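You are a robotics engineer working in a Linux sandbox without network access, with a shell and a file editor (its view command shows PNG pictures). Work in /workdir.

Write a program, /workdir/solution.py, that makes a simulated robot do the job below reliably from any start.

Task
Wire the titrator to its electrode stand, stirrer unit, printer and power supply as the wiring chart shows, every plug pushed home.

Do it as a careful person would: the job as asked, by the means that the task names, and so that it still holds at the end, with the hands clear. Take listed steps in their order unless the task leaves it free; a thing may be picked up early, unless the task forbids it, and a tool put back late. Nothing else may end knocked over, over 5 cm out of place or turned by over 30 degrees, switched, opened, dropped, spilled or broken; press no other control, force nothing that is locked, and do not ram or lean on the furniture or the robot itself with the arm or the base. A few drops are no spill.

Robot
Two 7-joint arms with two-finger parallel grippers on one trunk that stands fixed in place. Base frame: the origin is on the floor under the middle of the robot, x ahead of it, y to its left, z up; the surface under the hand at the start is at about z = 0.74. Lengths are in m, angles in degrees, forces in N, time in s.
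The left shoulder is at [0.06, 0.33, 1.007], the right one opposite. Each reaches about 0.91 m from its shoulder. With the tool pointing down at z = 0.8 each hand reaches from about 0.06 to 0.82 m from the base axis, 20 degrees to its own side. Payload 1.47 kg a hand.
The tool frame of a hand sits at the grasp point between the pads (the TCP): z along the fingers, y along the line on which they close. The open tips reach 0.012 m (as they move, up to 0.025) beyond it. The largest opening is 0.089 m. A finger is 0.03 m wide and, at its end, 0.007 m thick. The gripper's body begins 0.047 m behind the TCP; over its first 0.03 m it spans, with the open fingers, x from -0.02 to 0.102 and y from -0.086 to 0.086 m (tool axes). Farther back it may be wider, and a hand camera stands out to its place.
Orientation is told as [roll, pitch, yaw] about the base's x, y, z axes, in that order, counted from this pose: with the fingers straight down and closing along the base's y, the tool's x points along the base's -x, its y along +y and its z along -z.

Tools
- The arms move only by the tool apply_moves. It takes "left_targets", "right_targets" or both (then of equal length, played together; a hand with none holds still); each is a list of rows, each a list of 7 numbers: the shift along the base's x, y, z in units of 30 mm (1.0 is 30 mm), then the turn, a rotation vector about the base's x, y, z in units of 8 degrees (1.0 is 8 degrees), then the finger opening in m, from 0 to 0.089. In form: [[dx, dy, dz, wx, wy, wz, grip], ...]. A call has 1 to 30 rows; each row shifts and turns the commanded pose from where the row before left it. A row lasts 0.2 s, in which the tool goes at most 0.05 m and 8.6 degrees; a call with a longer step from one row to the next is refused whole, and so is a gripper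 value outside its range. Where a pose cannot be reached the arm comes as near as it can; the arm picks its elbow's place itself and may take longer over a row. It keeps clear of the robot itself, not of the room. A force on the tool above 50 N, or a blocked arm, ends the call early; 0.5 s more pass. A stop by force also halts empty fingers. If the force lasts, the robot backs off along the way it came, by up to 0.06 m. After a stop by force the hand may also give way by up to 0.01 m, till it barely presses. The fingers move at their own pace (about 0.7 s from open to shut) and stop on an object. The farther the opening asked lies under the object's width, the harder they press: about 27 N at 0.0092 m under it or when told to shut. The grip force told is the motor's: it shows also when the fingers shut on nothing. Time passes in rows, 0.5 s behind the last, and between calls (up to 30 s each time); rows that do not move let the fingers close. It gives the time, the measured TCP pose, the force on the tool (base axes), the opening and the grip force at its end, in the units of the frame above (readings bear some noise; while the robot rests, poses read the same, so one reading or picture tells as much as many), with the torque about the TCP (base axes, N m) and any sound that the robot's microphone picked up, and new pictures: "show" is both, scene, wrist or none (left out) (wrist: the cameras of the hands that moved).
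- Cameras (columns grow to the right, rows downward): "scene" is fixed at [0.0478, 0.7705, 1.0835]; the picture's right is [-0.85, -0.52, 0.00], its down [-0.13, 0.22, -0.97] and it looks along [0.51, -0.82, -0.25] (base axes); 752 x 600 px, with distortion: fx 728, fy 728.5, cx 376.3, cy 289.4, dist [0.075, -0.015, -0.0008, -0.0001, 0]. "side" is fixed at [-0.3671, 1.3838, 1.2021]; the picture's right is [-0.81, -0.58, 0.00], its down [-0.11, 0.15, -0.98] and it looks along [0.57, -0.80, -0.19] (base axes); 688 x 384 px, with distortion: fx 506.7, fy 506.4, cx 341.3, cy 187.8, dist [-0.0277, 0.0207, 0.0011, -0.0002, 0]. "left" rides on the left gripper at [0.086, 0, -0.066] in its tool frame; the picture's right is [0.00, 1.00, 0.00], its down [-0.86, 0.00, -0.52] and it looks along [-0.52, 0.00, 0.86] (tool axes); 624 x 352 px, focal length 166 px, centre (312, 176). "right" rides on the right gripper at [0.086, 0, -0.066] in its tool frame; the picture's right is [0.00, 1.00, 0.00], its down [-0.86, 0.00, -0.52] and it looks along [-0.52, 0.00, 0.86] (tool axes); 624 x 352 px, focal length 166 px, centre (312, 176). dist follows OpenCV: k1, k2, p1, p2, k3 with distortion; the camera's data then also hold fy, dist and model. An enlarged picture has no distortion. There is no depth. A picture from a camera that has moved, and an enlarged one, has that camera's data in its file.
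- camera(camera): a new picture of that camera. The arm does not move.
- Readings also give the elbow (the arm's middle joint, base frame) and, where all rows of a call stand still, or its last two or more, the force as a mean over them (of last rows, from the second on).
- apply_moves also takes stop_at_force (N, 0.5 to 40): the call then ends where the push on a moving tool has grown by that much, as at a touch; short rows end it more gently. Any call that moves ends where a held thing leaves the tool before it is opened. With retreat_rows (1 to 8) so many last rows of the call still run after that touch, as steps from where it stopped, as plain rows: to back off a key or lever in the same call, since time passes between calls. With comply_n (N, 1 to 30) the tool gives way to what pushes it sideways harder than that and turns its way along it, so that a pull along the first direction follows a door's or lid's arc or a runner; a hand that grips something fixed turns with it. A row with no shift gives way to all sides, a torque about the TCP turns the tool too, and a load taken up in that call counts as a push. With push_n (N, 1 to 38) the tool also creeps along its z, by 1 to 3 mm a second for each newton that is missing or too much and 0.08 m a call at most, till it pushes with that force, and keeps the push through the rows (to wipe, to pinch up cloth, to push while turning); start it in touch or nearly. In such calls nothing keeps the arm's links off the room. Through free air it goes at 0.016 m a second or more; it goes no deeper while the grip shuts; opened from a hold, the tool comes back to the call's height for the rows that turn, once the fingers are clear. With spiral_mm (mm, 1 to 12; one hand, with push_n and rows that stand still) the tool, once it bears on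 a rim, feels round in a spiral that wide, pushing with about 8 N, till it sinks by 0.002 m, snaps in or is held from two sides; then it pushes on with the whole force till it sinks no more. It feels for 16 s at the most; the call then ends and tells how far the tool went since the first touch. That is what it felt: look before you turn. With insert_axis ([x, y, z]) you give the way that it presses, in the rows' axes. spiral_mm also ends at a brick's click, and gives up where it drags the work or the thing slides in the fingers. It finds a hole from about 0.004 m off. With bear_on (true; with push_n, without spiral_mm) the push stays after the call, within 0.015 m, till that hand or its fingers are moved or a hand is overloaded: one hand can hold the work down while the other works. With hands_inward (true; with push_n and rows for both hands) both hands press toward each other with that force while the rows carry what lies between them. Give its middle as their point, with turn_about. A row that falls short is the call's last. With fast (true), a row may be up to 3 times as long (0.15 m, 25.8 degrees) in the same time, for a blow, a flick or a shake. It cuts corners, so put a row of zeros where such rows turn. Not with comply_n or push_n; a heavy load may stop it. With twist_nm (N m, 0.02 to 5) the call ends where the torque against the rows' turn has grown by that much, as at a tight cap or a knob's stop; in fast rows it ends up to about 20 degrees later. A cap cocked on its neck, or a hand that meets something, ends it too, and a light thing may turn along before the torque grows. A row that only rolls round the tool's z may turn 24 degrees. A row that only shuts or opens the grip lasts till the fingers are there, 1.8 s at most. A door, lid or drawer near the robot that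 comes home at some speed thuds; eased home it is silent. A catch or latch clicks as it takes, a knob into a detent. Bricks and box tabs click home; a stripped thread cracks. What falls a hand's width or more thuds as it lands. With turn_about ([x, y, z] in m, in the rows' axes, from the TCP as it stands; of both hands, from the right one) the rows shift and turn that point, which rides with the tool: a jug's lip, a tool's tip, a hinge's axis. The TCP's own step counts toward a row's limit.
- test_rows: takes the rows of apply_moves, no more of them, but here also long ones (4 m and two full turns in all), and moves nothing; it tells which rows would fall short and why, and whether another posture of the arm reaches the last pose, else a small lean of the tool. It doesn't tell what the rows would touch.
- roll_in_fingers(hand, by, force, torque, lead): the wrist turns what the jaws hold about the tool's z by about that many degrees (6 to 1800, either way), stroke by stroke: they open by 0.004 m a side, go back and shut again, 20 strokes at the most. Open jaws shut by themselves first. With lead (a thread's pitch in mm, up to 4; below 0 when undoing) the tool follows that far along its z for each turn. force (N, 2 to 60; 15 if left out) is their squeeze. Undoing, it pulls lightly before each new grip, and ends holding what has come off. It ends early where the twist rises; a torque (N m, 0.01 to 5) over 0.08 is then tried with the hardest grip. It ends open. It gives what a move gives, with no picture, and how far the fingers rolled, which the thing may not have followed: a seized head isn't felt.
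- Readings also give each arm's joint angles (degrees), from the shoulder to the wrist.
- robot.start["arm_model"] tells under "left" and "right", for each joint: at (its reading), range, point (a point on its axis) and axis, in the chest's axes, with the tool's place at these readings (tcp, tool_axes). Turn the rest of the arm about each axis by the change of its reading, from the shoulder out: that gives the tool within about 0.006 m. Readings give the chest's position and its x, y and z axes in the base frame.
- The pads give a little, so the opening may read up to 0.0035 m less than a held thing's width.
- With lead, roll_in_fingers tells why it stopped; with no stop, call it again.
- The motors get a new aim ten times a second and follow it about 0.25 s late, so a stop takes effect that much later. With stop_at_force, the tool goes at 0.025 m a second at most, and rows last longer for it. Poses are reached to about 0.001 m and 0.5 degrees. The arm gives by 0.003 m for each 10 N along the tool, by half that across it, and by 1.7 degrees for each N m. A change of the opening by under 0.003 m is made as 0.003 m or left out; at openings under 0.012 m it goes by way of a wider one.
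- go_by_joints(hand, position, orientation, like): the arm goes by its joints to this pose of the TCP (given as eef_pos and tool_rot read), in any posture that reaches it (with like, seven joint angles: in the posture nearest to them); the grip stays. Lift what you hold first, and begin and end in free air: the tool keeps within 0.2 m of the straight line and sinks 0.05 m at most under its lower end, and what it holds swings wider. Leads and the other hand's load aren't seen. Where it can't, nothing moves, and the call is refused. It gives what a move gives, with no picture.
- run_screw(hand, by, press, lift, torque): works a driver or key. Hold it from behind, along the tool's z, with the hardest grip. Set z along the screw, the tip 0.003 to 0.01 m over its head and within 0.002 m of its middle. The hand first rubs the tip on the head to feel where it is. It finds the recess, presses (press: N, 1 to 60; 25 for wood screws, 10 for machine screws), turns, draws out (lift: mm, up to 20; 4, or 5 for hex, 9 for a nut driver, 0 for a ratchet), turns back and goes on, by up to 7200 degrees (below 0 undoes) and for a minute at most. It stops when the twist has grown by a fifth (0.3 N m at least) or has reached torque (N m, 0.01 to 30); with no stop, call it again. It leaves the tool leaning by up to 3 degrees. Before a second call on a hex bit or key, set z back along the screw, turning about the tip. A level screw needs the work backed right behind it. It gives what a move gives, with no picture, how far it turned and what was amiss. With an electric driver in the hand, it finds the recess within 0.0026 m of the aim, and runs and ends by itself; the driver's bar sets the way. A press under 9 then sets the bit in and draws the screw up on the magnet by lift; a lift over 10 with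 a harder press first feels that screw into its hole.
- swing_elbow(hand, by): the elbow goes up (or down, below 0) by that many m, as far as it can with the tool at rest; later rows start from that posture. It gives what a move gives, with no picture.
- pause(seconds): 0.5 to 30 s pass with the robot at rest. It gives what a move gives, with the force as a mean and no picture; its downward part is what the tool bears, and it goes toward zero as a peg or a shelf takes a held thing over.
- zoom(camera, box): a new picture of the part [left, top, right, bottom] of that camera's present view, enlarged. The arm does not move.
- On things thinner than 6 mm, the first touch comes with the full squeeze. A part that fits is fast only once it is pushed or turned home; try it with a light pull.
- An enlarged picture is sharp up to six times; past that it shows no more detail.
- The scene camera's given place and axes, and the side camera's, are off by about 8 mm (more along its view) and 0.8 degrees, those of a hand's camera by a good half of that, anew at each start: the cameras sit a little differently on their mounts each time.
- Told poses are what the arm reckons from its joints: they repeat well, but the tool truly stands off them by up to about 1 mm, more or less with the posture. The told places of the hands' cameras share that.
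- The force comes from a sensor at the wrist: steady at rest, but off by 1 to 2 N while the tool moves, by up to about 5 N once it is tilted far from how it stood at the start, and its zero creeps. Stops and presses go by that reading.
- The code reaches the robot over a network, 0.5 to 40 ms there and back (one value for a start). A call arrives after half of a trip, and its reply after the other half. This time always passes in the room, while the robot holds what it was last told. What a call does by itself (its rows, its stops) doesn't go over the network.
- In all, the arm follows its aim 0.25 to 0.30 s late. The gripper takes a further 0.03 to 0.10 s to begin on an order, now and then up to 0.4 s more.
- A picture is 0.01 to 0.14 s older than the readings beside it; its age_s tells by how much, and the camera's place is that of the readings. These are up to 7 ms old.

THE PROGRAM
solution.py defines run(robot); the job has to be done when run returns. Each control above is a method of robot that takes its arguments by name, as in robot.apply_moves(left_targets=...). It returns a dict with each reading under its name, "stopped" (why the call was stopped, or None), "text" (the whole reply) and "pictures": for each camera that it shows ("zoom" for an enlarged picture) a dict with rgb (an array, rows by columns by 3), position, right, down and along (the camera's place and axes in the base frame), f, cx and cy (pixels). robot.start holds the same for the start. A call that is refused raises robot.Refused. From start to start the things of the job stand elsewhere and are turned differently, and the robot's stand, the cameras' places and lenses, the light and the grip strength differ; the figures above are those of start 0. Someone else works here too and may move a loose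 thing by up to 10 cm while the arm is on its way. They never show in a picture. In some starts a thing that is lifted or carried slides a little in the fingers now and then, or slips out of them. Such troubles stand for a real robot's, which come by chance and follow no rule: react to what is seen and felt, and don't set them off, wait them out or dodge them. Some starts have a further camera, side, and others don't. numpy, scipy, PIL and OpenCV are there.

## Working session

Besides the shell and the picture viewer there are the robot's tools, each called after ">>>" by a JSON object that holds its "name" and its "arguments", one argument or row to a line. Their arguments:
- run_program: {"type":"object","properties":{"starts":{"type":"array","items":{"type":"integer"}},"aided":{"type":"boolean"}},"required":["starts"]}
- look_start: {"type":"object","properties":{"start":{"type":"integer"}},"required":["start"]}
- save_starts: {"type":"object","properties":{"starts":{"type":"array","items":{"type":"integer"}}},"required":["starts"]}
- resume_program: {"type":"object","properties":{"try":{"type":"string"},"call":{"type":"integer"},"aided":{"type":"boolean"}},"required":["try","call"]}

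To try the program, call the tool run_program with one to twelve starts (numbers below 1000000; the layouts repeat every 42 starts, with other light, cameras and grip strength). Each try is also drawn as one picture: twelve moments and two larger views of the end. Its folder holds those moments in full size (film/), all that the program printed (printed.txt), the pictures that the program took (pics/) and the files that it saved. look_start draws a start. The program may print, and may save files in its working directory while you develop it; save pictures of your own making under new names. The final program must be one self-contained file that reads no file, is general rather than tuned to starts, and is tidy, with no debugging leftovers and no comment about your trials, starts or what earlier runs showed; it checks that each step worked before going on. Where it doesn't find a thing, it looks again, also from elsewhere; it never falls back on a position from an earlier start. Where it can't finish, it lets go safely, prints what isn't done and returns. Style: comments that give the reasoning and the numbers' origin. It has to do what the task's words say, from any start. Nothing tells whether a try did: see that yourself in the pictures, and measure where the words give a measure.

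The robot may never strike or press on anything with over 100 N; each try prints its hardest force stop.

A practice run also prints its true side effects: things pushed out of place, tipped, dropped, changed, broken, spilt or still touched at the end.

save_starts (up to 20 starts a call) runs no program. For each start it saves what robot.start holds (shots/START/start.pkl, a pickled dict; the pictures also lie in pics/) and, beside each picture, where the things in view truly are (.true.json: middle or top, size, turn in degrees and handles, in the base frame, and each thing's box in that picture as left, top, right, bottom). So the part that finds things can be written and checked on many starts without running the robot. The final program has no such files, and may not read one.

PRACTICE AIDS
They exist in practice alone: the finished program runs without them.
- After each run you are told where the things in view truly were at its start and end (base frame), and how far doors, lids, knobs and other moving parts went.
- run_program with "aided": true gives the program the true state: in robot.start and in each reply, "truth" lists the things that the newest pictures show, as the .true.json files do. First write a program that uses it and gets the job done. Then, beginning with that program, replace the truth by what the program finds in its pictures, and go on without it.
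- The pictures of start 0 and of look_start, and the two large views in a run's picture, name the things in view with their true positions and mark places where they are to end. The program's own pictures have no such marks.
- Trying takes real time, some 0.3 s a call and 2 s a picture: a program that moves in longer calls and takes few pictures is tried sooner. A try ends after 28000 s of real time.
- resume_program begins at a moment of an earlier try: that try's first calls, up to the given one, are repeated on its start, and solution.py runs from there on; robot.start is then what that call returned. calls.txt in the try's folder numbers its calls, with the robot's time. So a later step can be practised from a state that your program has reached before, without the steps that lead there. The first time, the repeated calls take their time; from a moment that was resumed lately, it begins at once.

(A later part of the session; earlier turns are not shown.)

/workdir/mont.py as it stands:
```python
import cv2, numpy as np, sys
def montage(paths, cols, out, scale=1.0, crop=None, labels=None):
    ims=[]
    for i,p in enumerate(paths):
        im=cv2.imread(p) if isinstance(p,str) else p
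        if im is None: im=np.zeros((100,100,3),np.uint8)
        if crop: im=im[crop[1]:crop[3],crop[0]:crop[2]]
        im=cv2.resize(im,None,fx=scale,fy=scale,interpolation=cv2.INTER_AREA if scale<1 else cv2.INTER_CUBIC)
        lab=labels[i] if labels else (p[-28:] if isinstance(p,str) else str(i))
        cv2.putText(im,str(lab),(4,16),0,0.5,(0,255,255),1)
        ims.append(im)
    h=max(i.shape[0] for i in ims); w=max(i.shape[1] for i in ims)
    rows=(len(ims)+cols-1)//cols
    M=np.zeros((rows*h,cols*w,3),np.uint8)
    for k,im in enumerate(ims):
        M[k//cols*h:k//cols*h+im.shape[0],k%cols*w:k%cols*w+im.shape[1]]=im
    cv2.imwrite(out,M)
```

>>> {"name": "run_program", "arguments": {
  "starts": [1000,1001,1002,1003,1004,1005,1006,1007,1008,1009,1010,1011],
  "aided": false
}}

```text
start 1000: the program ran to its end; ended at 674 s after 369 calls; force stops 0; side effects: none; picture: runs/040_start1000/film.png
truly, at the start (base frame, m): red lead middle [0.371, -0.083, 0.742]; red plug middle [0.449, -0.006, 0.746], turned -59.0 degrees; red plug middle [0.48, -0.051, 0.746], turned -62.0 degrees; yellow lead middle [0.325, 0.119, 0.742]; yellow plug middle [0.402, 0.2, 0.746], turned -58.0 degrees; yellow plug middle [0.432, 0.153, 0.746], turned -58.0 degrees; blue lead middle [0.328, -0.391, 0.743]; blue plug middle [0.433, -0.365, 0.746], turned -89.0 degrees; blue plug middle [0.438, -0.423, 0.746], turned -94.0 degrees; black lead middle [0.347, -0.239, 0.742]; black plug middle [0.425, -0.182, 0.746], turned -74.0 degrees; black plug middle [0.47, -0.226, 0.746], turned -70.0 degrees; printer middle [0.631, -0.25, 0.787], turned -93.0 degrees; titrator middle [0.61, -0.047, 0.821], turned -92.0 degrees; power supply middle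 [0.617, -0.373, 0.779], turned -89.0 degrees; stirrer unit middle [0.616, 0.167, 0.779], turned -92.0 degrees
truly, at the end (base frame, m): red lead middle [0.425, 0.16, 0.757]; red plug middle [0.535, 0.283, 0.785], turned -76.0 degrees; red plug middle [0.531, 0.051, 0.785], turned -93.0 degrees; yellow lead middle [0.421, 0.081, 0.757]; yellow plug middle [0.532, 0.17, 0.785], turned -93.0 degrees; yellow plug middle [0.527, -0.025, 0.785], turned -92.0 degrees; blue lead middle [0.427, -0.166, 0.758]; blue plug middle [0.522, -0.101, 0.785], turned -92.0 degrees; blue plug middle [0.545, -0.246, 0.785], turned -93.0 degrees; black lead middle [0.421, -0.256, 0.757]; black plug middle [0.521, -0.138, 0.785], turned -92.0 degrees; black plug middle [0.532, -0.374, 0.785], turned -90.0 degrees; power supply middle [0.617, -0.372, 0.779], turned -89.0 degrees

start 1001: the program ran to its end; ended at 773 s after 412 calls; force stops 0; side effects: none; picture: runs/040_start1001/film.png
truly, at the start (base frame, m): red lead middle [0.462, -0.016, 0.742]; red plug middle [0.566, 0.026, 0.746], turned -83.0 degrees; red plug middle [0.573, -0.03, 0.746], turned -83.0 degrees; yellow lead middle [0.495, 0.125, 0.742]; yellow plug middle [0.567, 0.21, 0.746], turned -55.0 degrees; yellow plug middle [0.599, 0.164, 0.746], turned -55.0 degrees; blue lead middle [0.401, -0.222, 0.741]; blue plug middle [0.51, -0.209, 0.746], turned -100.0 degrees; blue plug middle [0.503, -0.266, 0.747], turned -97.0 degrees; black lead middle [0.485, -0.21, 0.742]; black plug middle [0.567, -0.137, 0.746], turned -63.0 degrees; black plug middle [0.593, -0.187, 0.746], turned -63.0 degrees; stirrer unit middle [0.724, 0.202, 0.779], turned -84.0 degrees; printer middle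 [0.738, -0.205, 0.787], turned -90.0 degrees; titrator middle [0.726, -0.007, 0.821], turned -92.0 degrees; power supply middle [0.733, -0.332, 0.779], turned -85.0 degrees
truly, at the end (base frame, m): red lead middle [0.543, 0.212, 0.757]; red plug middle [0.654, 0.33, 0.785], turned -90.0 degrees; red plug middle [0.646, 0.091, 0.785], turned -92.0 degrees; yellow lead middle [0.548, 0.134, 0.76]; yellow plug middle [0.641, 0.193, 0.785], turned -84.0 degrees; yellow plug middle [0.643, 0.015, 0.785], turned -93.0 degrees; blue lead middle [0.539, -0.129, 0.758]; blue plug middle [0.639, -0.061, 0.785], turned -92.0 degrees; blue plug middle [0.652, -0.204, 0.785], turned -91.0 degrees; black lead middle [0.54, -0.23, 0.756]; black plug middle [0.638, -0.099, 0.785], turned -92.0 degrees; black plug middle [0.648, -0.339, 0.785], turned -85.0 degrees

start 1002: the program ran to its end; ended at 623 s after 342 calls; force stops 0; side effects: none; picture: runs/040_start1002/film.png
truly, at the start (base frame, m): red lead middle [0.35, 0.085, 0.742]; red plug middle [0.429, 0.165, 0.746], turned -59.0 degrees; red plug middle [0.458, 0.117, 0.746], turned -59.0 degrees; yellow lead middle [0.322, 0.325, 0.742]; yellow plug middle [0.421, 0.376, 0.746], turned -77.0 degrees; yellow plug middle [0.433, 0.322, 0.746], turned -77.0 degrees; blue lead middle [0.369, -0.205, 0.743]; blue plug middle [0.47, -0.163, 0.747], turned -81.0 degrees; blue plug middle [0.478, -0.217, 0.746], turned -81.0 degrees; black lead middle [0.374, -0.096, 0.743]; black plug middle [0.461, -0.031, 0.746], turned -65.0 degrees; black plug middle [0.485, -0.081, 0.746], turned -66.0 degrees; printer middle [0.638, -0.155, 0.787], turned -90.0 degrees; titrator middle [0.634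, 0.04, 0.821], turned -90.0 degrees; power supply middle [0.598, -0.277, 0.779], turned -90.0 degrees; stirrer unit middle [0.596, 0.243, 0.779], turned -87.0 degrees
truly, at the end (base frame, m): red lead middle [0.43, 0.248, 0.761]; red plug middle [0.525, 0.375, 0.785], turned -88.0 degrees; red plug middle [0.551, 0.135, 0.785], turned -90.0 degrees; yellow lead middle [0.422, 0.14, 0.756]; yellow plug middle [0.512, 0.239, 0.785], turned -87.0 degrees; yellow plug middle [0.551, 0.059, 0.785], turned -91.0 degrees; blue lead middle [0.444, -0.083, 0.758]; blue plug middle [0.549, -0.017, 0.785], turned -89.0 degrees; blue plug middle [0.553, -0.155, 0.785], turned -90.0 degrees; black lead middle [0.426, -0.168, 0.757]; black plug middle [0.549, -0.055, 0.785], turned -89.0 degrees; black plug middle [0.513, -0.277, 0.785], turned -90.0 degrees; electrode stand middle [0.608, 0.378, 0.85], turned -89.0 degrees

start 1003: the program ran to its end; ended at 1278 s after 703 calls; force stops 0; side effects: none; picture: runs/040_start1003/film.png
truly, at the start (base frame, m): red lead middle [0.43, 0.205, 0.743]; red plug middle [0.542, 0.196, 0.746], turned -108.0 degrees; red plug middle [0.524, 0.143, 0.746], turned -108.0 degrees; yellow lead middle [0.399, 0.3, 0.743]; yellow plug middle [0.508, 0.325, 0.746], turned -91.0 degrees; yellow plug middle [0.507, 0.269, 0.747], turned -92.0 degrees; blue lead middle [0.411, -0.189, 0.743]; blue plug middle [0.516, -0.156, 0.746], turned -88.0 degrees; blue plug middle [0.518, -0.211, 0.746], turned -88.0 degrees; black lead middle [0.421, -0.06, 0.743]; black plug middle [0.527, -0.025, 0.746], turned -88.0 degrees; black plug middle [0.528, -0.081, 0.746], turned -88.0 degrees; stirrer unit middle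 [0.688, 0.255, 0.779], turned -90.0 degrees; titrator middle [0.667, 0.048, 0.821], turned -91.0 degrees; electrode stand middle [0.654, 0.38, 0.85], turned -86.0 degrees; printer middle [0.657, -0.149, 0.787], turned -89.0 degrees
truly, at the end (base frame, m): red lead middle [0.471, 0.26, 0.757]; red plug middle [0.571, 0.375, 0.785], turned -86.0 degrees; red plug middle [0.586, 0.144, 0.785], turned -91.0 degrees; yellow lead middle [0.484, 0.166, 0.758]; yellow plug middle [0.604, 0.255, 0.785], turned -90.0 degrees; yellow plug middle [0.584, 0.068, 0.785], turned -92.0 degrees; blue lead middle [0.478, -0.08, 0.78]; blue plug middle [0.58, -0.009, 0.785], turned -89.0 degrees; blue plug middle [0.572, -0.152, 0.785], turned 91.0 degrees; black lead middle [0.535, -0.144, 0.788]; black plug middle [0.581, -0.046, 0.785], turned 89.0 degrees; black plug middle [0.603, -0.288, 0.785], turned 102.0 degrees

start 1004: the program ran to its end; ended at 790 s after 427 calls; force stops 0; side effects: none; picture: runs/040_start1004/film.png
truly, at the start (base frame, m): red lead middle [0.378, 0.02, 0.743]; red plug middle [0.464, 0.096, 0.746], turned -65.0 degrees; red plug middle [0.487, 0.045, 0.746], turned -65.0 degrees; yellow lead middle [0.454, 0.268, 0.742]; yellow plug middle [0.563, 0.292, 0.746], turned -92.0 degrees; yellow plug middle [0.561, 0.236, 0.746], turned -92.0 degrees; blue lead middle [0.371, -0.187, 0.744]; blue plug middle [0.48, -0.186, 0.746], turned -104.0 degrees; blue plug middle [0.468, -0.242, 0.746], turned -102.0 degrees; black lead middle [0.378, -0.075, 0.743]; black plug middle [0.489, -0.05, 0.747], turned -90.0 degrees; black plug middle [0.48, -0.104, 0.746], turned -95.0 degrees; printer middle [0.688, -0.155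, 0.787], turned -90.0 degrees; power supply middle [0.679, -0.279, 0.779], turned -91.0 degrees; titrator middle [0.668, 0.042, 0.821], turned -96.0 degrees; stirrer unit middle [0.688, 0.255, 0.779], turned -90.0 degrees
truly, at the end (base frame, m): red lead middle [0.479, 0.246, 0.757]; red plug middle [0.582, 0.367, 0.785], turned -76.0 degrees; red plug middle [0.595, 0.146, 0.785], turned -97.0 degrees; yellow lead middle [0.485, 0.166, 0.759]; yellow plug middle [0.604, 0.255, 0.785], turned -90.0 degrees; yellow plug middle [0.587, 0.07, 0.785], turned -96.0 degrees; blue lead middle [0.482, -0.086, 0.757]; blue plug middle [0.577, -0.005, 0.785], turned -96.0 degrees; blue plug middle [0.603, -0.155, 0.785], turned -91.0 degrees; black lead middle [0.481, -0.15, 0.757]; black plug middle [0.573, -0.043, 0.785], turned -96.0 degrees; black plug middle [0.594, -0.277, 0.785], turned -91.0 degrees

start 1005: the program ran to its end; ended at 740 s after 397 calls; force stops 0; side effects: none; picture: runs/040_start1005/film.png
truly, at the start (base frame, m): red lead middle [0.37, 0.092, 0.742]; red plug middle [0.463, 0.154, 0.746], turned -71.0 degrees; red plug middle [0.482, 0.102, 0.746], turned -71.0 degrees; yellow lead middle [0.391, 0.199, 0.747]; yellow plug middle [0.469, 0.274, 0.746], turned -52.0 degrees; yellow plug middle [0.504, 0.23, 0.746], turned -52.0 degrees; blue lead middle [0.355, -0.383, 0.742]; blue plug middle [0.448, -0.325, 0.746], turned -73.0 degrees; blue plug middle [0.465, -0.378, 0.746], turned -73.0 degrees; black lead middle [0.355, -0.169, 0.742]; black plug middle [0.446, -0.108, 0.746], turned -71.0 degrees; black plug middle [0.464, -0.161, 0.746], turned -71.0 degrees; printer middle [0.599, -0.198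, 0.787], turned -93.0 degrees; electrode stand middle [0.608, 0.329, 0.85], turned -96.0 degrees; stirrer unit middle [0.638, 0.205, 0.779], turned -90.0 degrees; titrator middle [0.638, 0.0, 0.821], turned -90.0 degrees
truly, at the end (base frame, m): red lead middle [0.435, 0.224, 0.756]; red plug middle [0.526, 0.338, 0.785], turned -96.0 degrees; red plug middle [0.555, 0.095, 0.785], turned -91.0 degrees; yellow lead middle [0.446, 0.096, 0.759]; yellow plug middle [0.555, 0.019, 0.785], turned 90.0 degrees; yellow plug middle [0.554, 0.205, 0.785], turned 90.0 degrees; blue lead middle [0.425, -0.115, 0.757]; blue plug middle [0.553, -0.057, 0.785], turned -90.0 degrees; blue plug middle [0.513, -0.193, 0.785], turned -94.0 degrees; black lead middle [0.43, -0.192, 0.759]; black plug middle [0.553, -0.095, 0.786], turned -90.0 degrees; black plug middle [0.517, -0.328, 0.785], turned -102.0 degrees; power supply middle [0.602, -0.343, 0.779], turned -99.0 degrees; electrode stand middle [0.608, 0.329, 0.85], turned -96.0 degrees

start 1006: the program ran to its end; ended at 872 s after 449 calls; force stops 0; side effects: none; picture: runs/040_start1006/film.png
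truly, at the start (base frame, m): red lead middle [0.447, 0.089, 0.743]; red plug middle [0.556, 0.121, 0.746], turned -88.0 degrees; red plug middle [0.558, 0.065, 0.747], turned -90.0 degrees; yellow lead middle [0.448, 0.416, 0.742]; yellow plug middle [0.555, 0.384, 0.746], turned -121.0 degrees; yellow plug middle [0.526, 0.336, 0.746], turned -121.0 degrees; blue lead middle [0.446, -0.274, 0.742]; blue plug middle [0.541, -0.218, 0.746], turned -74.0 degrees; blue plug middle [0.556, -0.272, 0.746], turned -74.0 degrees; black lead middle [0.451, -0.006, 0.743]; black plug middle [0.561, -0.004, 0.746], turned -104.0 degrees; black plug middle [0.547, -0.058, 0.746], turned -104.0 degrees; printer middle [0.738, -0.155, 0.787], turned -90.0 degrees; titrator middle [0.734, 0.047, 0.821], turned -89.0 degrees; power supply middle [0.733, -0.283, 0.779], turned -95.0 degrees
truly, at the end (base frame, m): red lead middle [0.532, 0.253, 0.757]; red plug middle [0.631, 0.37, 0.785], turned -85.0 degrees; red plug middle [0.648, 0.14, 0.785], turned -89.0 degrees; yellow lead middle [0.542, 0.158, 0.758]; yellow plug middle [0.655, 0.255, 0.785], turned -90.0 degrees; yellow plug middle [0.65, 0.064, 0.785], turned -89.0 degrees; blue lead middle [0.544, -0.082, 0.757]; blue plug middle [0.65, -0.012, 0.785], turned -88.0 degrees; blue plug middle [0.652, -0.155, 0.785], turned -90.0 degrees; black lead middle [0.543, -0.161, 0.758]; black plug middle [0.651, -0.05, 0.785], turned -89.0 degrees; black plug middle [0.648, -0.275, 0.785], turned -95.0 degrees

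start 1007: the program ran to its end; ended at 697 s after 365 calls; force stops 0; side effects: none; picture: runs/040_start1007/film.png
truly, at the start (base frame, m): red lead middle [0.423, 0.175, 0.744]; red plug middle [0.525, 0.126, 0.746], turned -129.0 degrees; red plug middle [0.489, 0.087, 0.746], turned -124.0 degrees; yellow lead middle [0.421, 0.285, 0.742]; yellow plug middle [0.49, 0.373, 0.746], turned -54.0 degrees; yellow plug middle [0.525, 0.328, 0.746], turned -50.0 degrees; blue lead middle [0.421, -0.201, 0.742]; blue plug middle [0.528, -0.176, 0.746], turned -92.0 degrees; blue plug middle [0.526, -0.232, 0.746], turned -92.0 degrees; black lead middle [0.375, -0.004, 0.742]; black plug middle [0.484, -0.011, 0.746], turned -109.0 degrees; black plug middle [0.467, -0.064, 0.746], turned -109.0 degrees; stirrer unit middle [0.675, 0.193, 0.779], turned -91.0 degrees; printer middle [0.673, -0.204, 0.787], turned -91.0 degrees; electrode stand middle [0.686, 0.33, 0.85], turned -90.0 degrees; power supply middle [0.653, -0.338, 0.779], turned -98.0 degrees
truly, at the end (base frame, m): red lead middle [0.494, 0.206, 0.757]; red plug middle [0.603, 0.33, 0.785], turned -90.0 degrees; red plug middle [0.597, 0.087, 0.785], turned -89.0 degrees; yellow lead middle [0.484, 0.11, 0.756]; yellow plug middle [0.592, 0.194, 0.785], turned -91.0 degrees; yellow plug middle [0.598, 0.011, 0.785], turned -89.0 degrees; blue lead middle [0.486, -0.129, 0.758]; blue plug middle [0.598, -0.065, 0.785], turned -89.0 degrees; blue plug middle [0.588, -0.203, 0.785], turned -91.0 degrees; black lead middle [0.477, -0.212, 0.757]; black plug middle [0.599, -0.103, 0.785], turned -88.0 degrees; black plug middle [0.569, -0.325, 0.785], turned -99.0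 degrees

start 1008: the program ran to its end; ended at 808 s after 424 calls; force stops 0; side effects: none; picture: runs/040_start1008/film.png
truly, at the start (base frame, m): red lead middle [0.427, 0.01, 0.744]; red plug middle [0.532, 0.068, 0.747], turned -74.0 degrees; red plug middle [0.535, 0.003, 0.747], turned -76.0 degrees; yellow lead middle [0.477, 0.409, 0.742]; yellow plug middle [0.584, 0.378, 0.746], turned -121.0 degrees; yellow plug middle [0.556, 0.33, 0.746], turned -121.0 degrees; blue lead middle [0.457, -0.266, 0.742]; blue plug middle [0.563, -0.236, 0.746], turned -89.0 degrees; blue plug middle [0.564, -0.292, 0.746], turned -89.0 degrees; black lead middle [0.509, 0.022, 0.742]; black plug middle [0.616, -0.005, 0.746], turned -120.0 degrees; black plug middle [0.586, -0.056, 0.746], turned -114.0 degrees; printer middle [0.727, -0.208, 0.787], turned -96.0 degrees; power supply middle [0.697, -0.349, 0.779], turned -101.0 degrees; titrator middle [0.735, -0.006, 0.821], turned -91.0 degrees
truly, at the end (base frame, m): red lead middle [0.545, 0.209, 0.757]; red plug middle [0.654, 0.33, 0.785], turned -90.0 degrees; red plug middle [0.654, 0.09, 0.785], turned -91.0 degrees; yellow lead middle [0.542, 0.108, 0.759]; yellow plug middle [0.644, 0.206, 0.785], turned -94.0 degrees; yellow plug middle [0.652, 0.014, 0.785], turned -92.0 degrees; blue lead middle [0.538, -0.123, 0.758]; blue plug middle [0.649, -0.062, 0.785], turned -91.0 degrees; blue plug middle [0.642, -0.199, 0.785], turned -96.0 degrees; black lead middle [0.525, -0.208, 0.758]; black plug middle [0.649, -0.1, 0.785], turned -91.0 degrees; black plug middle [0.613, -0.332, 0.785], turned -102.0 degrees

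start 1009: the program ran to its end; ended at 842 s after 431 calls; force stops 0; side effects: none; picture: runs/040_start1009/film.png
truly, at the start (base frame, m): red lead middle [0.4, 0.107, 0.744]; red plug middle [0.512, 0.107, 0.746], turned -102.0 degrees; red plug middle [0.501, 0.057, 0.747], turned -106.0 degrees; yellow lead middle [0.416, 0.334, 0.742]; yellow plug middle [0.509, 0.395, 0.746], turned -72.0 degrees; yellow plug middle [0.527, 0.342, 0.746], turned -72.0 degrees; blue lead middle [0.438, -0.113, 0.743]; blue plug middle [0.546, -0.14, 0.746], turned -125.0 degrees; blue plug middle [0.514, -0.186, 0.746], turned -125.0 degrees; black lead middle [0.388, -0.01, 0.742]; black plug middle [0.496, -0.029, 0.746], turned -114.0 degrees; black plug middle [0.473, -0.08, 0.746], turned -114.0 degrees; stirrer unit middle [0.68, 0.243, 0.779], turned -85.0 degrees; titrator middle [0.645, 0.045, 0.821], turned -91.0 degrees; electrode stand middle [0.688, 0.38, 0.85], turned -90.0 degrees; printer middle [0.672, -0.163, 0.787], turned -92.0 degrees
truly, at the end (base frame, m): red lead middle [0.477, 0.27, 0.757]; red plug middle [0.605, 0.38, 0.785], turned -90.0 degrees; red plug middle [0.563, 0.141, 0.785], turned -91.0 degrees; yellow lead middle [0.469, 0.148, 0.757]; yellow plug middle [0.597, 0.236, 0.785], turned -85.0 degrees; yellow plug middle [0.562, 0.065, 0.785], turned -91.0 degrees; blue lead middle [0.467, -0.094, 0.757]; blue plug middle [0.559, -0.011, 0.785], turned -90.0 degrees; blue plug middle [0.587, -0.16, 0.785], turned -92.0 degrees; black lead middle [0.458, -0.157, 0.758]; black plug middle [0.559, -0.049, 0.785], turned -91.0 degrees; black plug middle [0.569, -0.282, 0.785], turned -108.0 degrees

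start 1010: the program ran to its end; ended at 984 s after 549 calls; force stops 0; side effects: none; picture: runs/040_start1010/film.png
truly, at the start (base frame, m): red lead middle [0.31, -0.002, 0.742]; red plug middle [0.42, 0.021, 0.746], turned -93.0 degrees; red plug middle [0.417, -0.035, 0.746], turned -93.0 degrees; yellow lead middle [0.351, 0.205, 0.742]; yellow plug middle [0.455, 0.247, 0.746], turned -83.0 degrees; yellow plug middle [0.462, 0.191, 0.746], turned -83.0 degrees; blue lead middle [0.318, -0.395, 0.742]; blue plug middle [0.425, -0.371, 0.746], turned -92.0 degrees; blue plug middle [0.423, -0.427, 0.746], turned -92.0 degrees; black lead middle [0.294, -0.219, 0.742]; black plug middle [0.383, -0.153, 0.746], turned -68.0 degrees; black plug middle [0.404, -0.205, 0.746], turned -68.0 degrees; printer middle [0.573, -0.248, 0.787], turned -93.0 degrees; power supply middle [0.547, -0.39, 0.779], turned -98.0 degrees; titrator middle [0.564, -0.043, 0.821], turned -85.0 degrees; stirrer unit middle [0.58, 0.156, 0.779], turned -91.0 degrees
truly, at the end (base frame, m): red lead middle [0.373, 0.17, 0.757]; red plug middle [0.487, 0.272, 0.785], turned -87.0 degrees; red plug middle [0.473, 0.045, 0.785], turned -86.0 degrees; yellow lead middle [0.378, 0.064, 0.758]; yellow plug middle [0.496, 0.158, 0.785], turned -92.0 degrees; yellow plug middle [0.479, -0.03, 0.785], turned -86.0 degrees; blue lead middle [0.375, -0.186, 0.758]; blue plug middle [0.483, -0.107, 0.785], turned -85.0 degrees; blue plug middle [0.49, -0.244, 0.784], turned -93.0 degrees; black lead middle [0.367, -0.254, 0.759]; black plug middle [0.487, -0.144, 0.785], turned -85.0 degrees; black plug middle [0.463, -0.377, 0.785], turned -100.0 degrees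; power supply middle [0.548, -0.39, 0.779], turned -98.0 degrees; electrode stand middle [0.57, 0.276, 0.85], turned -87.0 degrees

start 1011: the program ran to its end; ended at 869 s after 467 calls; force stops 0; side effects: none; picture: runs/040_start1011/film.png
truly, at the start (base frame, m): red lead middle [0.35, 0.043, 0.743]; red plug middle [0.435, 0.116, 0.746], turned -63.0 degrees; red plug middle [0.461, 0.066, 0.746], turned -63.0 degrees; yellow lead middle [0.387, 0.504, 0.742]; yellow plug middle [0.499, 0.497, 0.746], turned -108.0 degrees; yellow plug middle [0.481, 0.444, 0.746], turned -108.0 degrees; blue lead middle [0.34, -0.135, 0.743]; blue plug middle [0.446, -0.166, 0.747], turned -121.0 degrees; blue plug middle [0.417, -0.213, 0.746], turned -121.0 degrees; black lead middle [0.352, -0.084, 0.744]; black plug middle [0.429, -0.005, 0.747], turned -61.0 degrees; black plug middle [0.459, -0.054, 0.746], turned -60.0 degrees; printer middle [0.606, -0.098, 0.787], turned -96.0 degrees; titrator middle [0.634, 0.103, 0.821], turned -92.0 degrees; power supply middle [0.624, -0.232, 0.779], turned -90.0 degrees; stirrer unit middle [0.625, 0.307, 0.779], turned -82.0 degrees
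truly, at the end (base frame, m): red lead middle [0.438, 0.302, 0.758]; red plug middle [0.54, 0.425, 0.785], turned -86.0 degrees; red plug middle [0.554, 0.201, 0.785], turned -92.0 degrees; yellow lead middle [0.44, 0.224, 0.755]; yellow plug middle [0.543, 0.295, 0.785], turned -82.0 degrees; yellow plug middle [0.55, 0.126, 0.785], turned -93.0 degrees; blue lead middle [0.433, -0.037, 0.759]; blue plug middle [0.546, 0.049, 0.785], turned -92.0 degrees; blue plug middle [0.521, -0.089, 0.785], turned -96.0 degrees; black lead middle [0.437, -0.088, 0.76]; black plug middle [0.545, 0.011, 0.785], turned -92.0 degrees; black plug middle [0.538, -0.231, 0.785], turned -91.0 degrees; electrode stand middle [0.624, 0.431, 0.85], turned -87.0 degrees
```

```bash
cd /workdir && cmp solution.py dev/final_040.py && echo same; for d in runs/040_start*; do echo "$d printed: [$(cat $d/printed.txt | tr '\n' ' ' | cut -c1-150)] snaps: $(grep -c -i snap $d/calls.txt) pops: $(grep -c -i pop $d/calls.txt)"; done; ls runs/040_start1003 runs/040_start1003/film; tail -3 runs/040_start1003/calls.txt | cut -c1-250; ls runs/040_start1003/pics | grep png | tail -14
```

```text
same
runs/040_start1000 printed: [] snaps: 0 pops: 0
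runs/040_start1001 printed: [] snaps: 0 pops: 0
runs/040_start1002 printed: [] snaps: 0 pops: 0
runs/040_start1003 printed: [] snaps: 0 pops: 0
runs/040_start1004 printed: [] snaps: 0 pops: 0
runs/040_start1005 printed: [] snaps: 0 pops: 0
runs/040_start1006 printed: [] snaps: 0 pops: 0
runs/040_start1007 printed: [] snaps: 0 pops: 0
runs/040_start1008 printed: [] snaps: 0 pops: 0
runs/040_start1009 printed: [] snaps: 0 pops: 0
runs/040_start1010 printed: [] snaps: 0 pops: 0
runs/040_start1011 printed: [] snaps: 0 pops: 0
runs/040_start1003:
calls.txt
film
film.png
pics
printed.txt
solution.py

runs/040_start1003/film:
00_0s.png
01_71s.png
02_111s.png
03_160s.png
04_226s.png
05_320s.png
06_402s.png
07_556s.png
08_767s.png
09_1000s.png
10_1111s.png
11_1278s.png
701 1273.3 s apply_moves
702 1273.3 s zoom
703 1278.4 s apply_moves
702_zoom.png
708_zoom.png
711_zoom.png
718_zoom.png
720_zoom.png
724_zoom.png
739_zoom.png
741_zoom.png
743_zoom.png
745_zoom.png
749_zoom.png
751_zoom.png
753_zoom.png
755_zoom.png
```

View /workdir/runs/040_start1003/film.png

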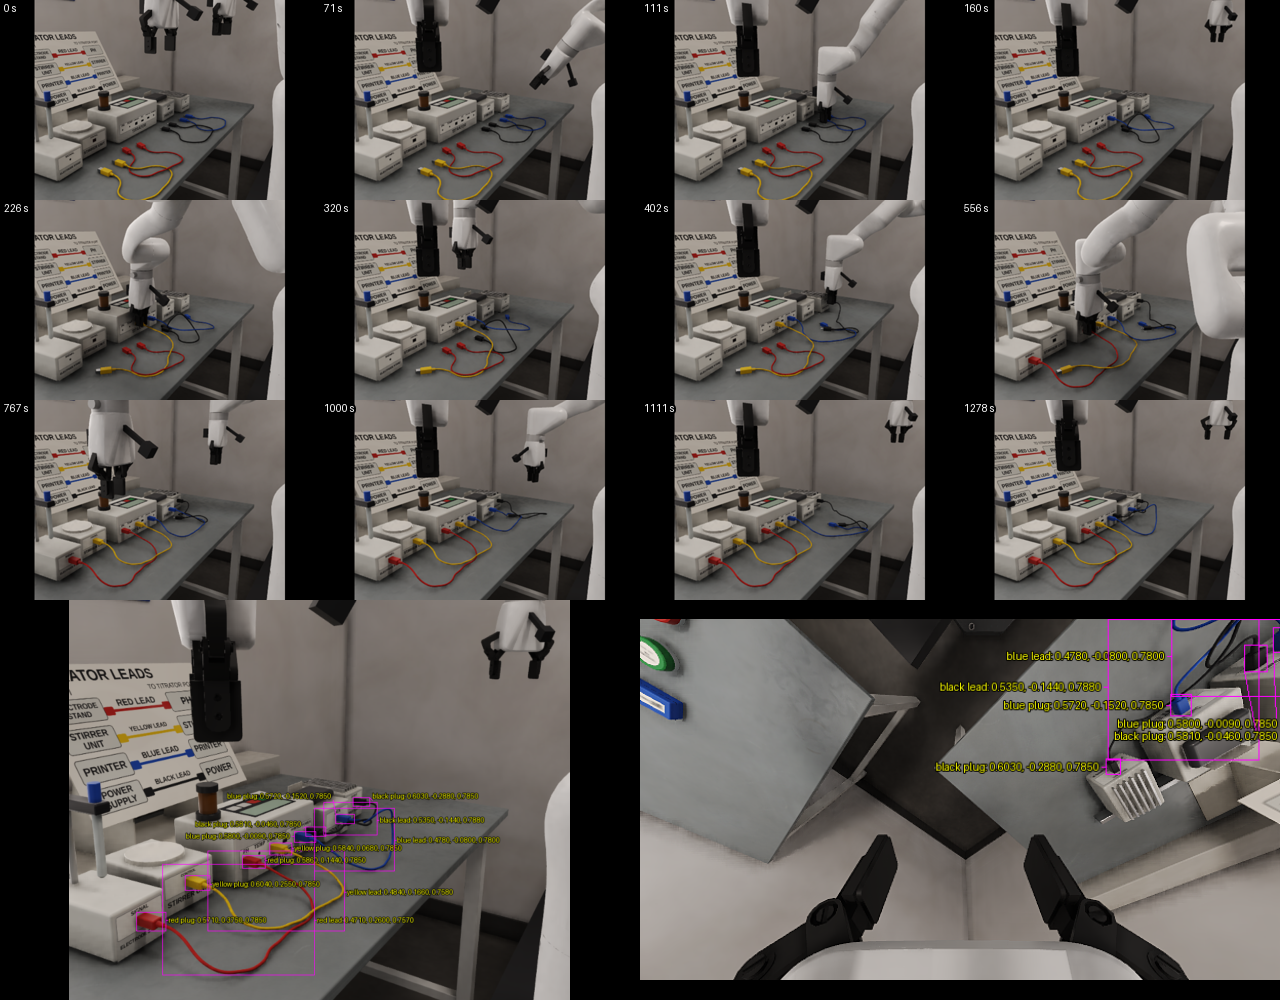

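```bash
cd /workdir && rm -f v/m1.png && python3 - <<'EOF'
import glob,cv2,re
from mont import montage
ims=[];lab=[]
for s in (1003,1005):
    f=sorted(glob.glob(f'runs/040_start{s}/pics/*_zoom.png'),key=lambda p:int(re.findall(r'(\d+)_zoom',p)[0]))[-8:]
    ims+=[cv2.imread(p) for p in f]; lab+=[f'{s} {p[-12:-9]}' for p in f]
montage(ims,4,'v/m1.png',0.75,labels=lab)
EOF
```

```text
(no output)
```

View /workdir/v/m1.png

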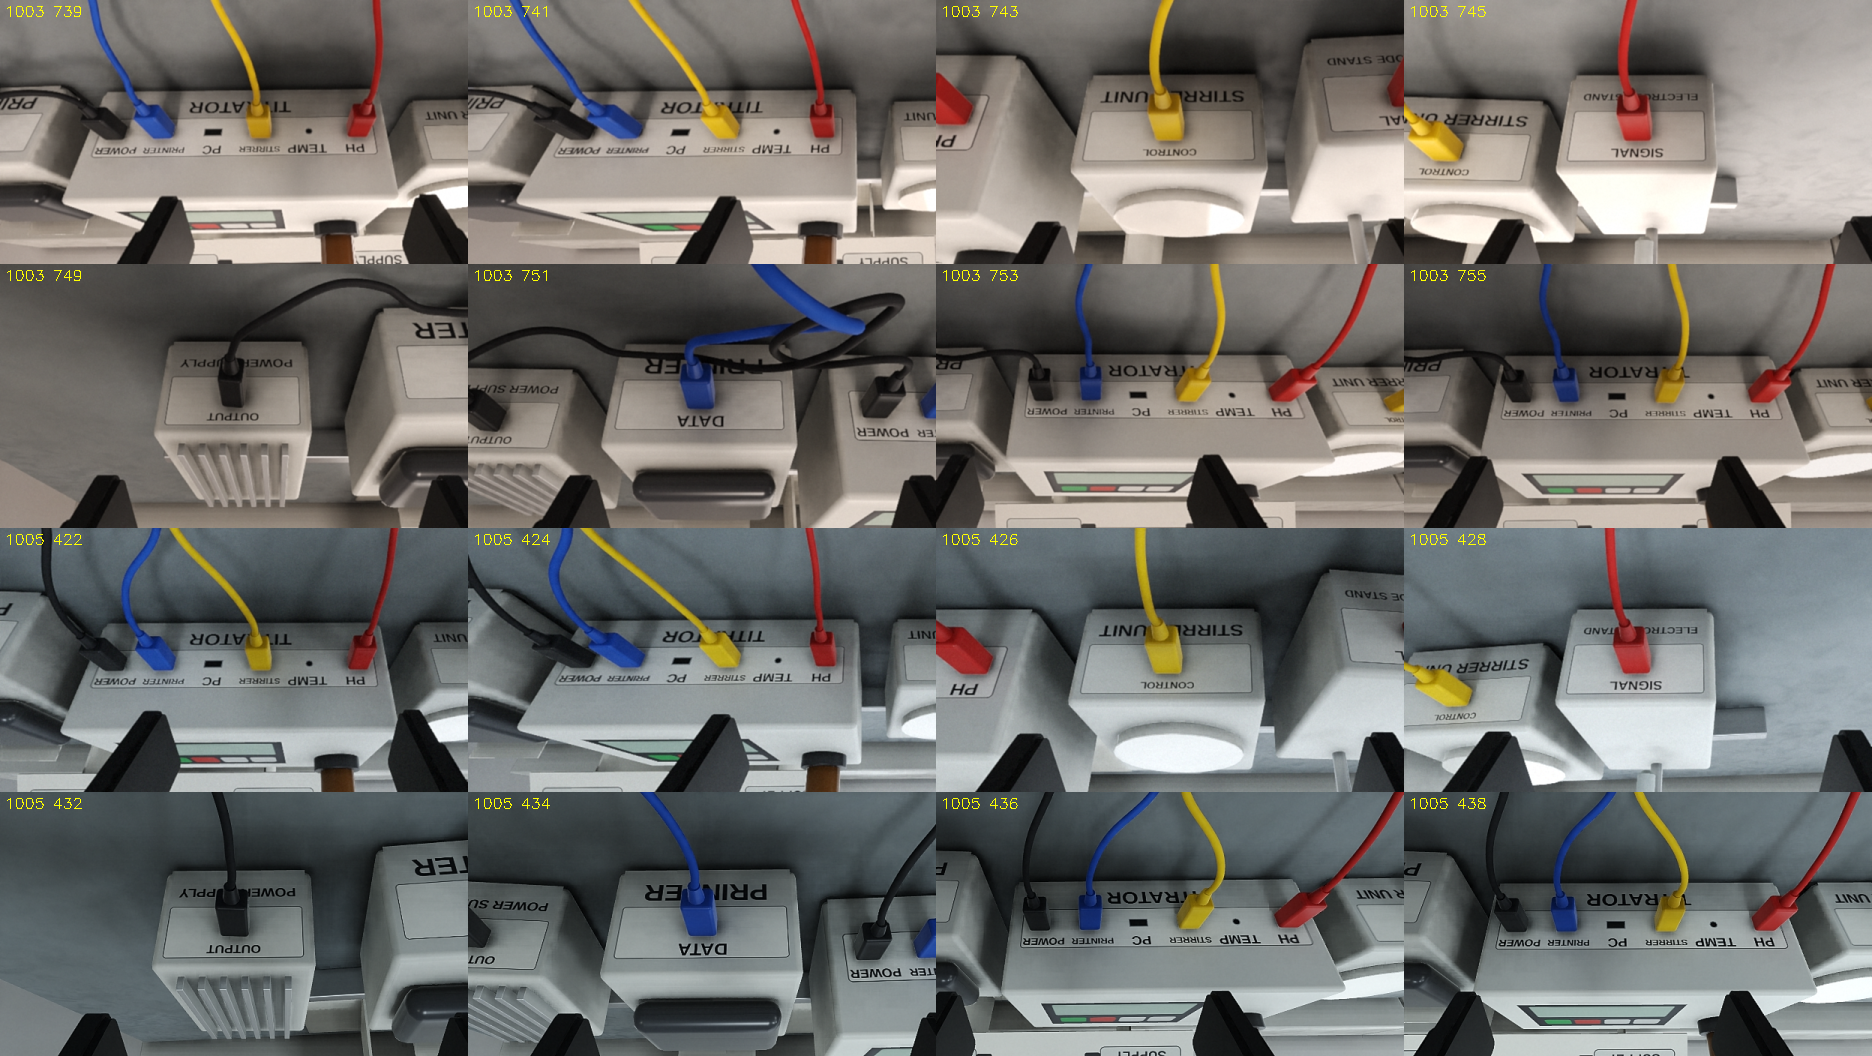

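```bash
cd /workdir && grep -n -i "#.*\b\(start [0-9]\|starts\|trial\|earlier run\|tried on\|layout\|debug\|todo\)" solution.py; grep -n "print(" solution.py; grep -n "import " solution.py; cmp solution.py dev/final_040.py && echo unchanged
```

```text
1777:        print("Stopped:", trouble)
1783:            print(f"Not done: the {socket.colour} lead is not plugged into the {socket.unit}.")
9:import itertools
10:from collections import Counter, namedtuple
11:from contextlib import suppress
12:from functools import lru_cache
14:import cv2
15:import numpy as np
16:from scipy.ndimage import gaussian_filter1d
17:from scipy.spatial.transform import Rotation
unchanged
```

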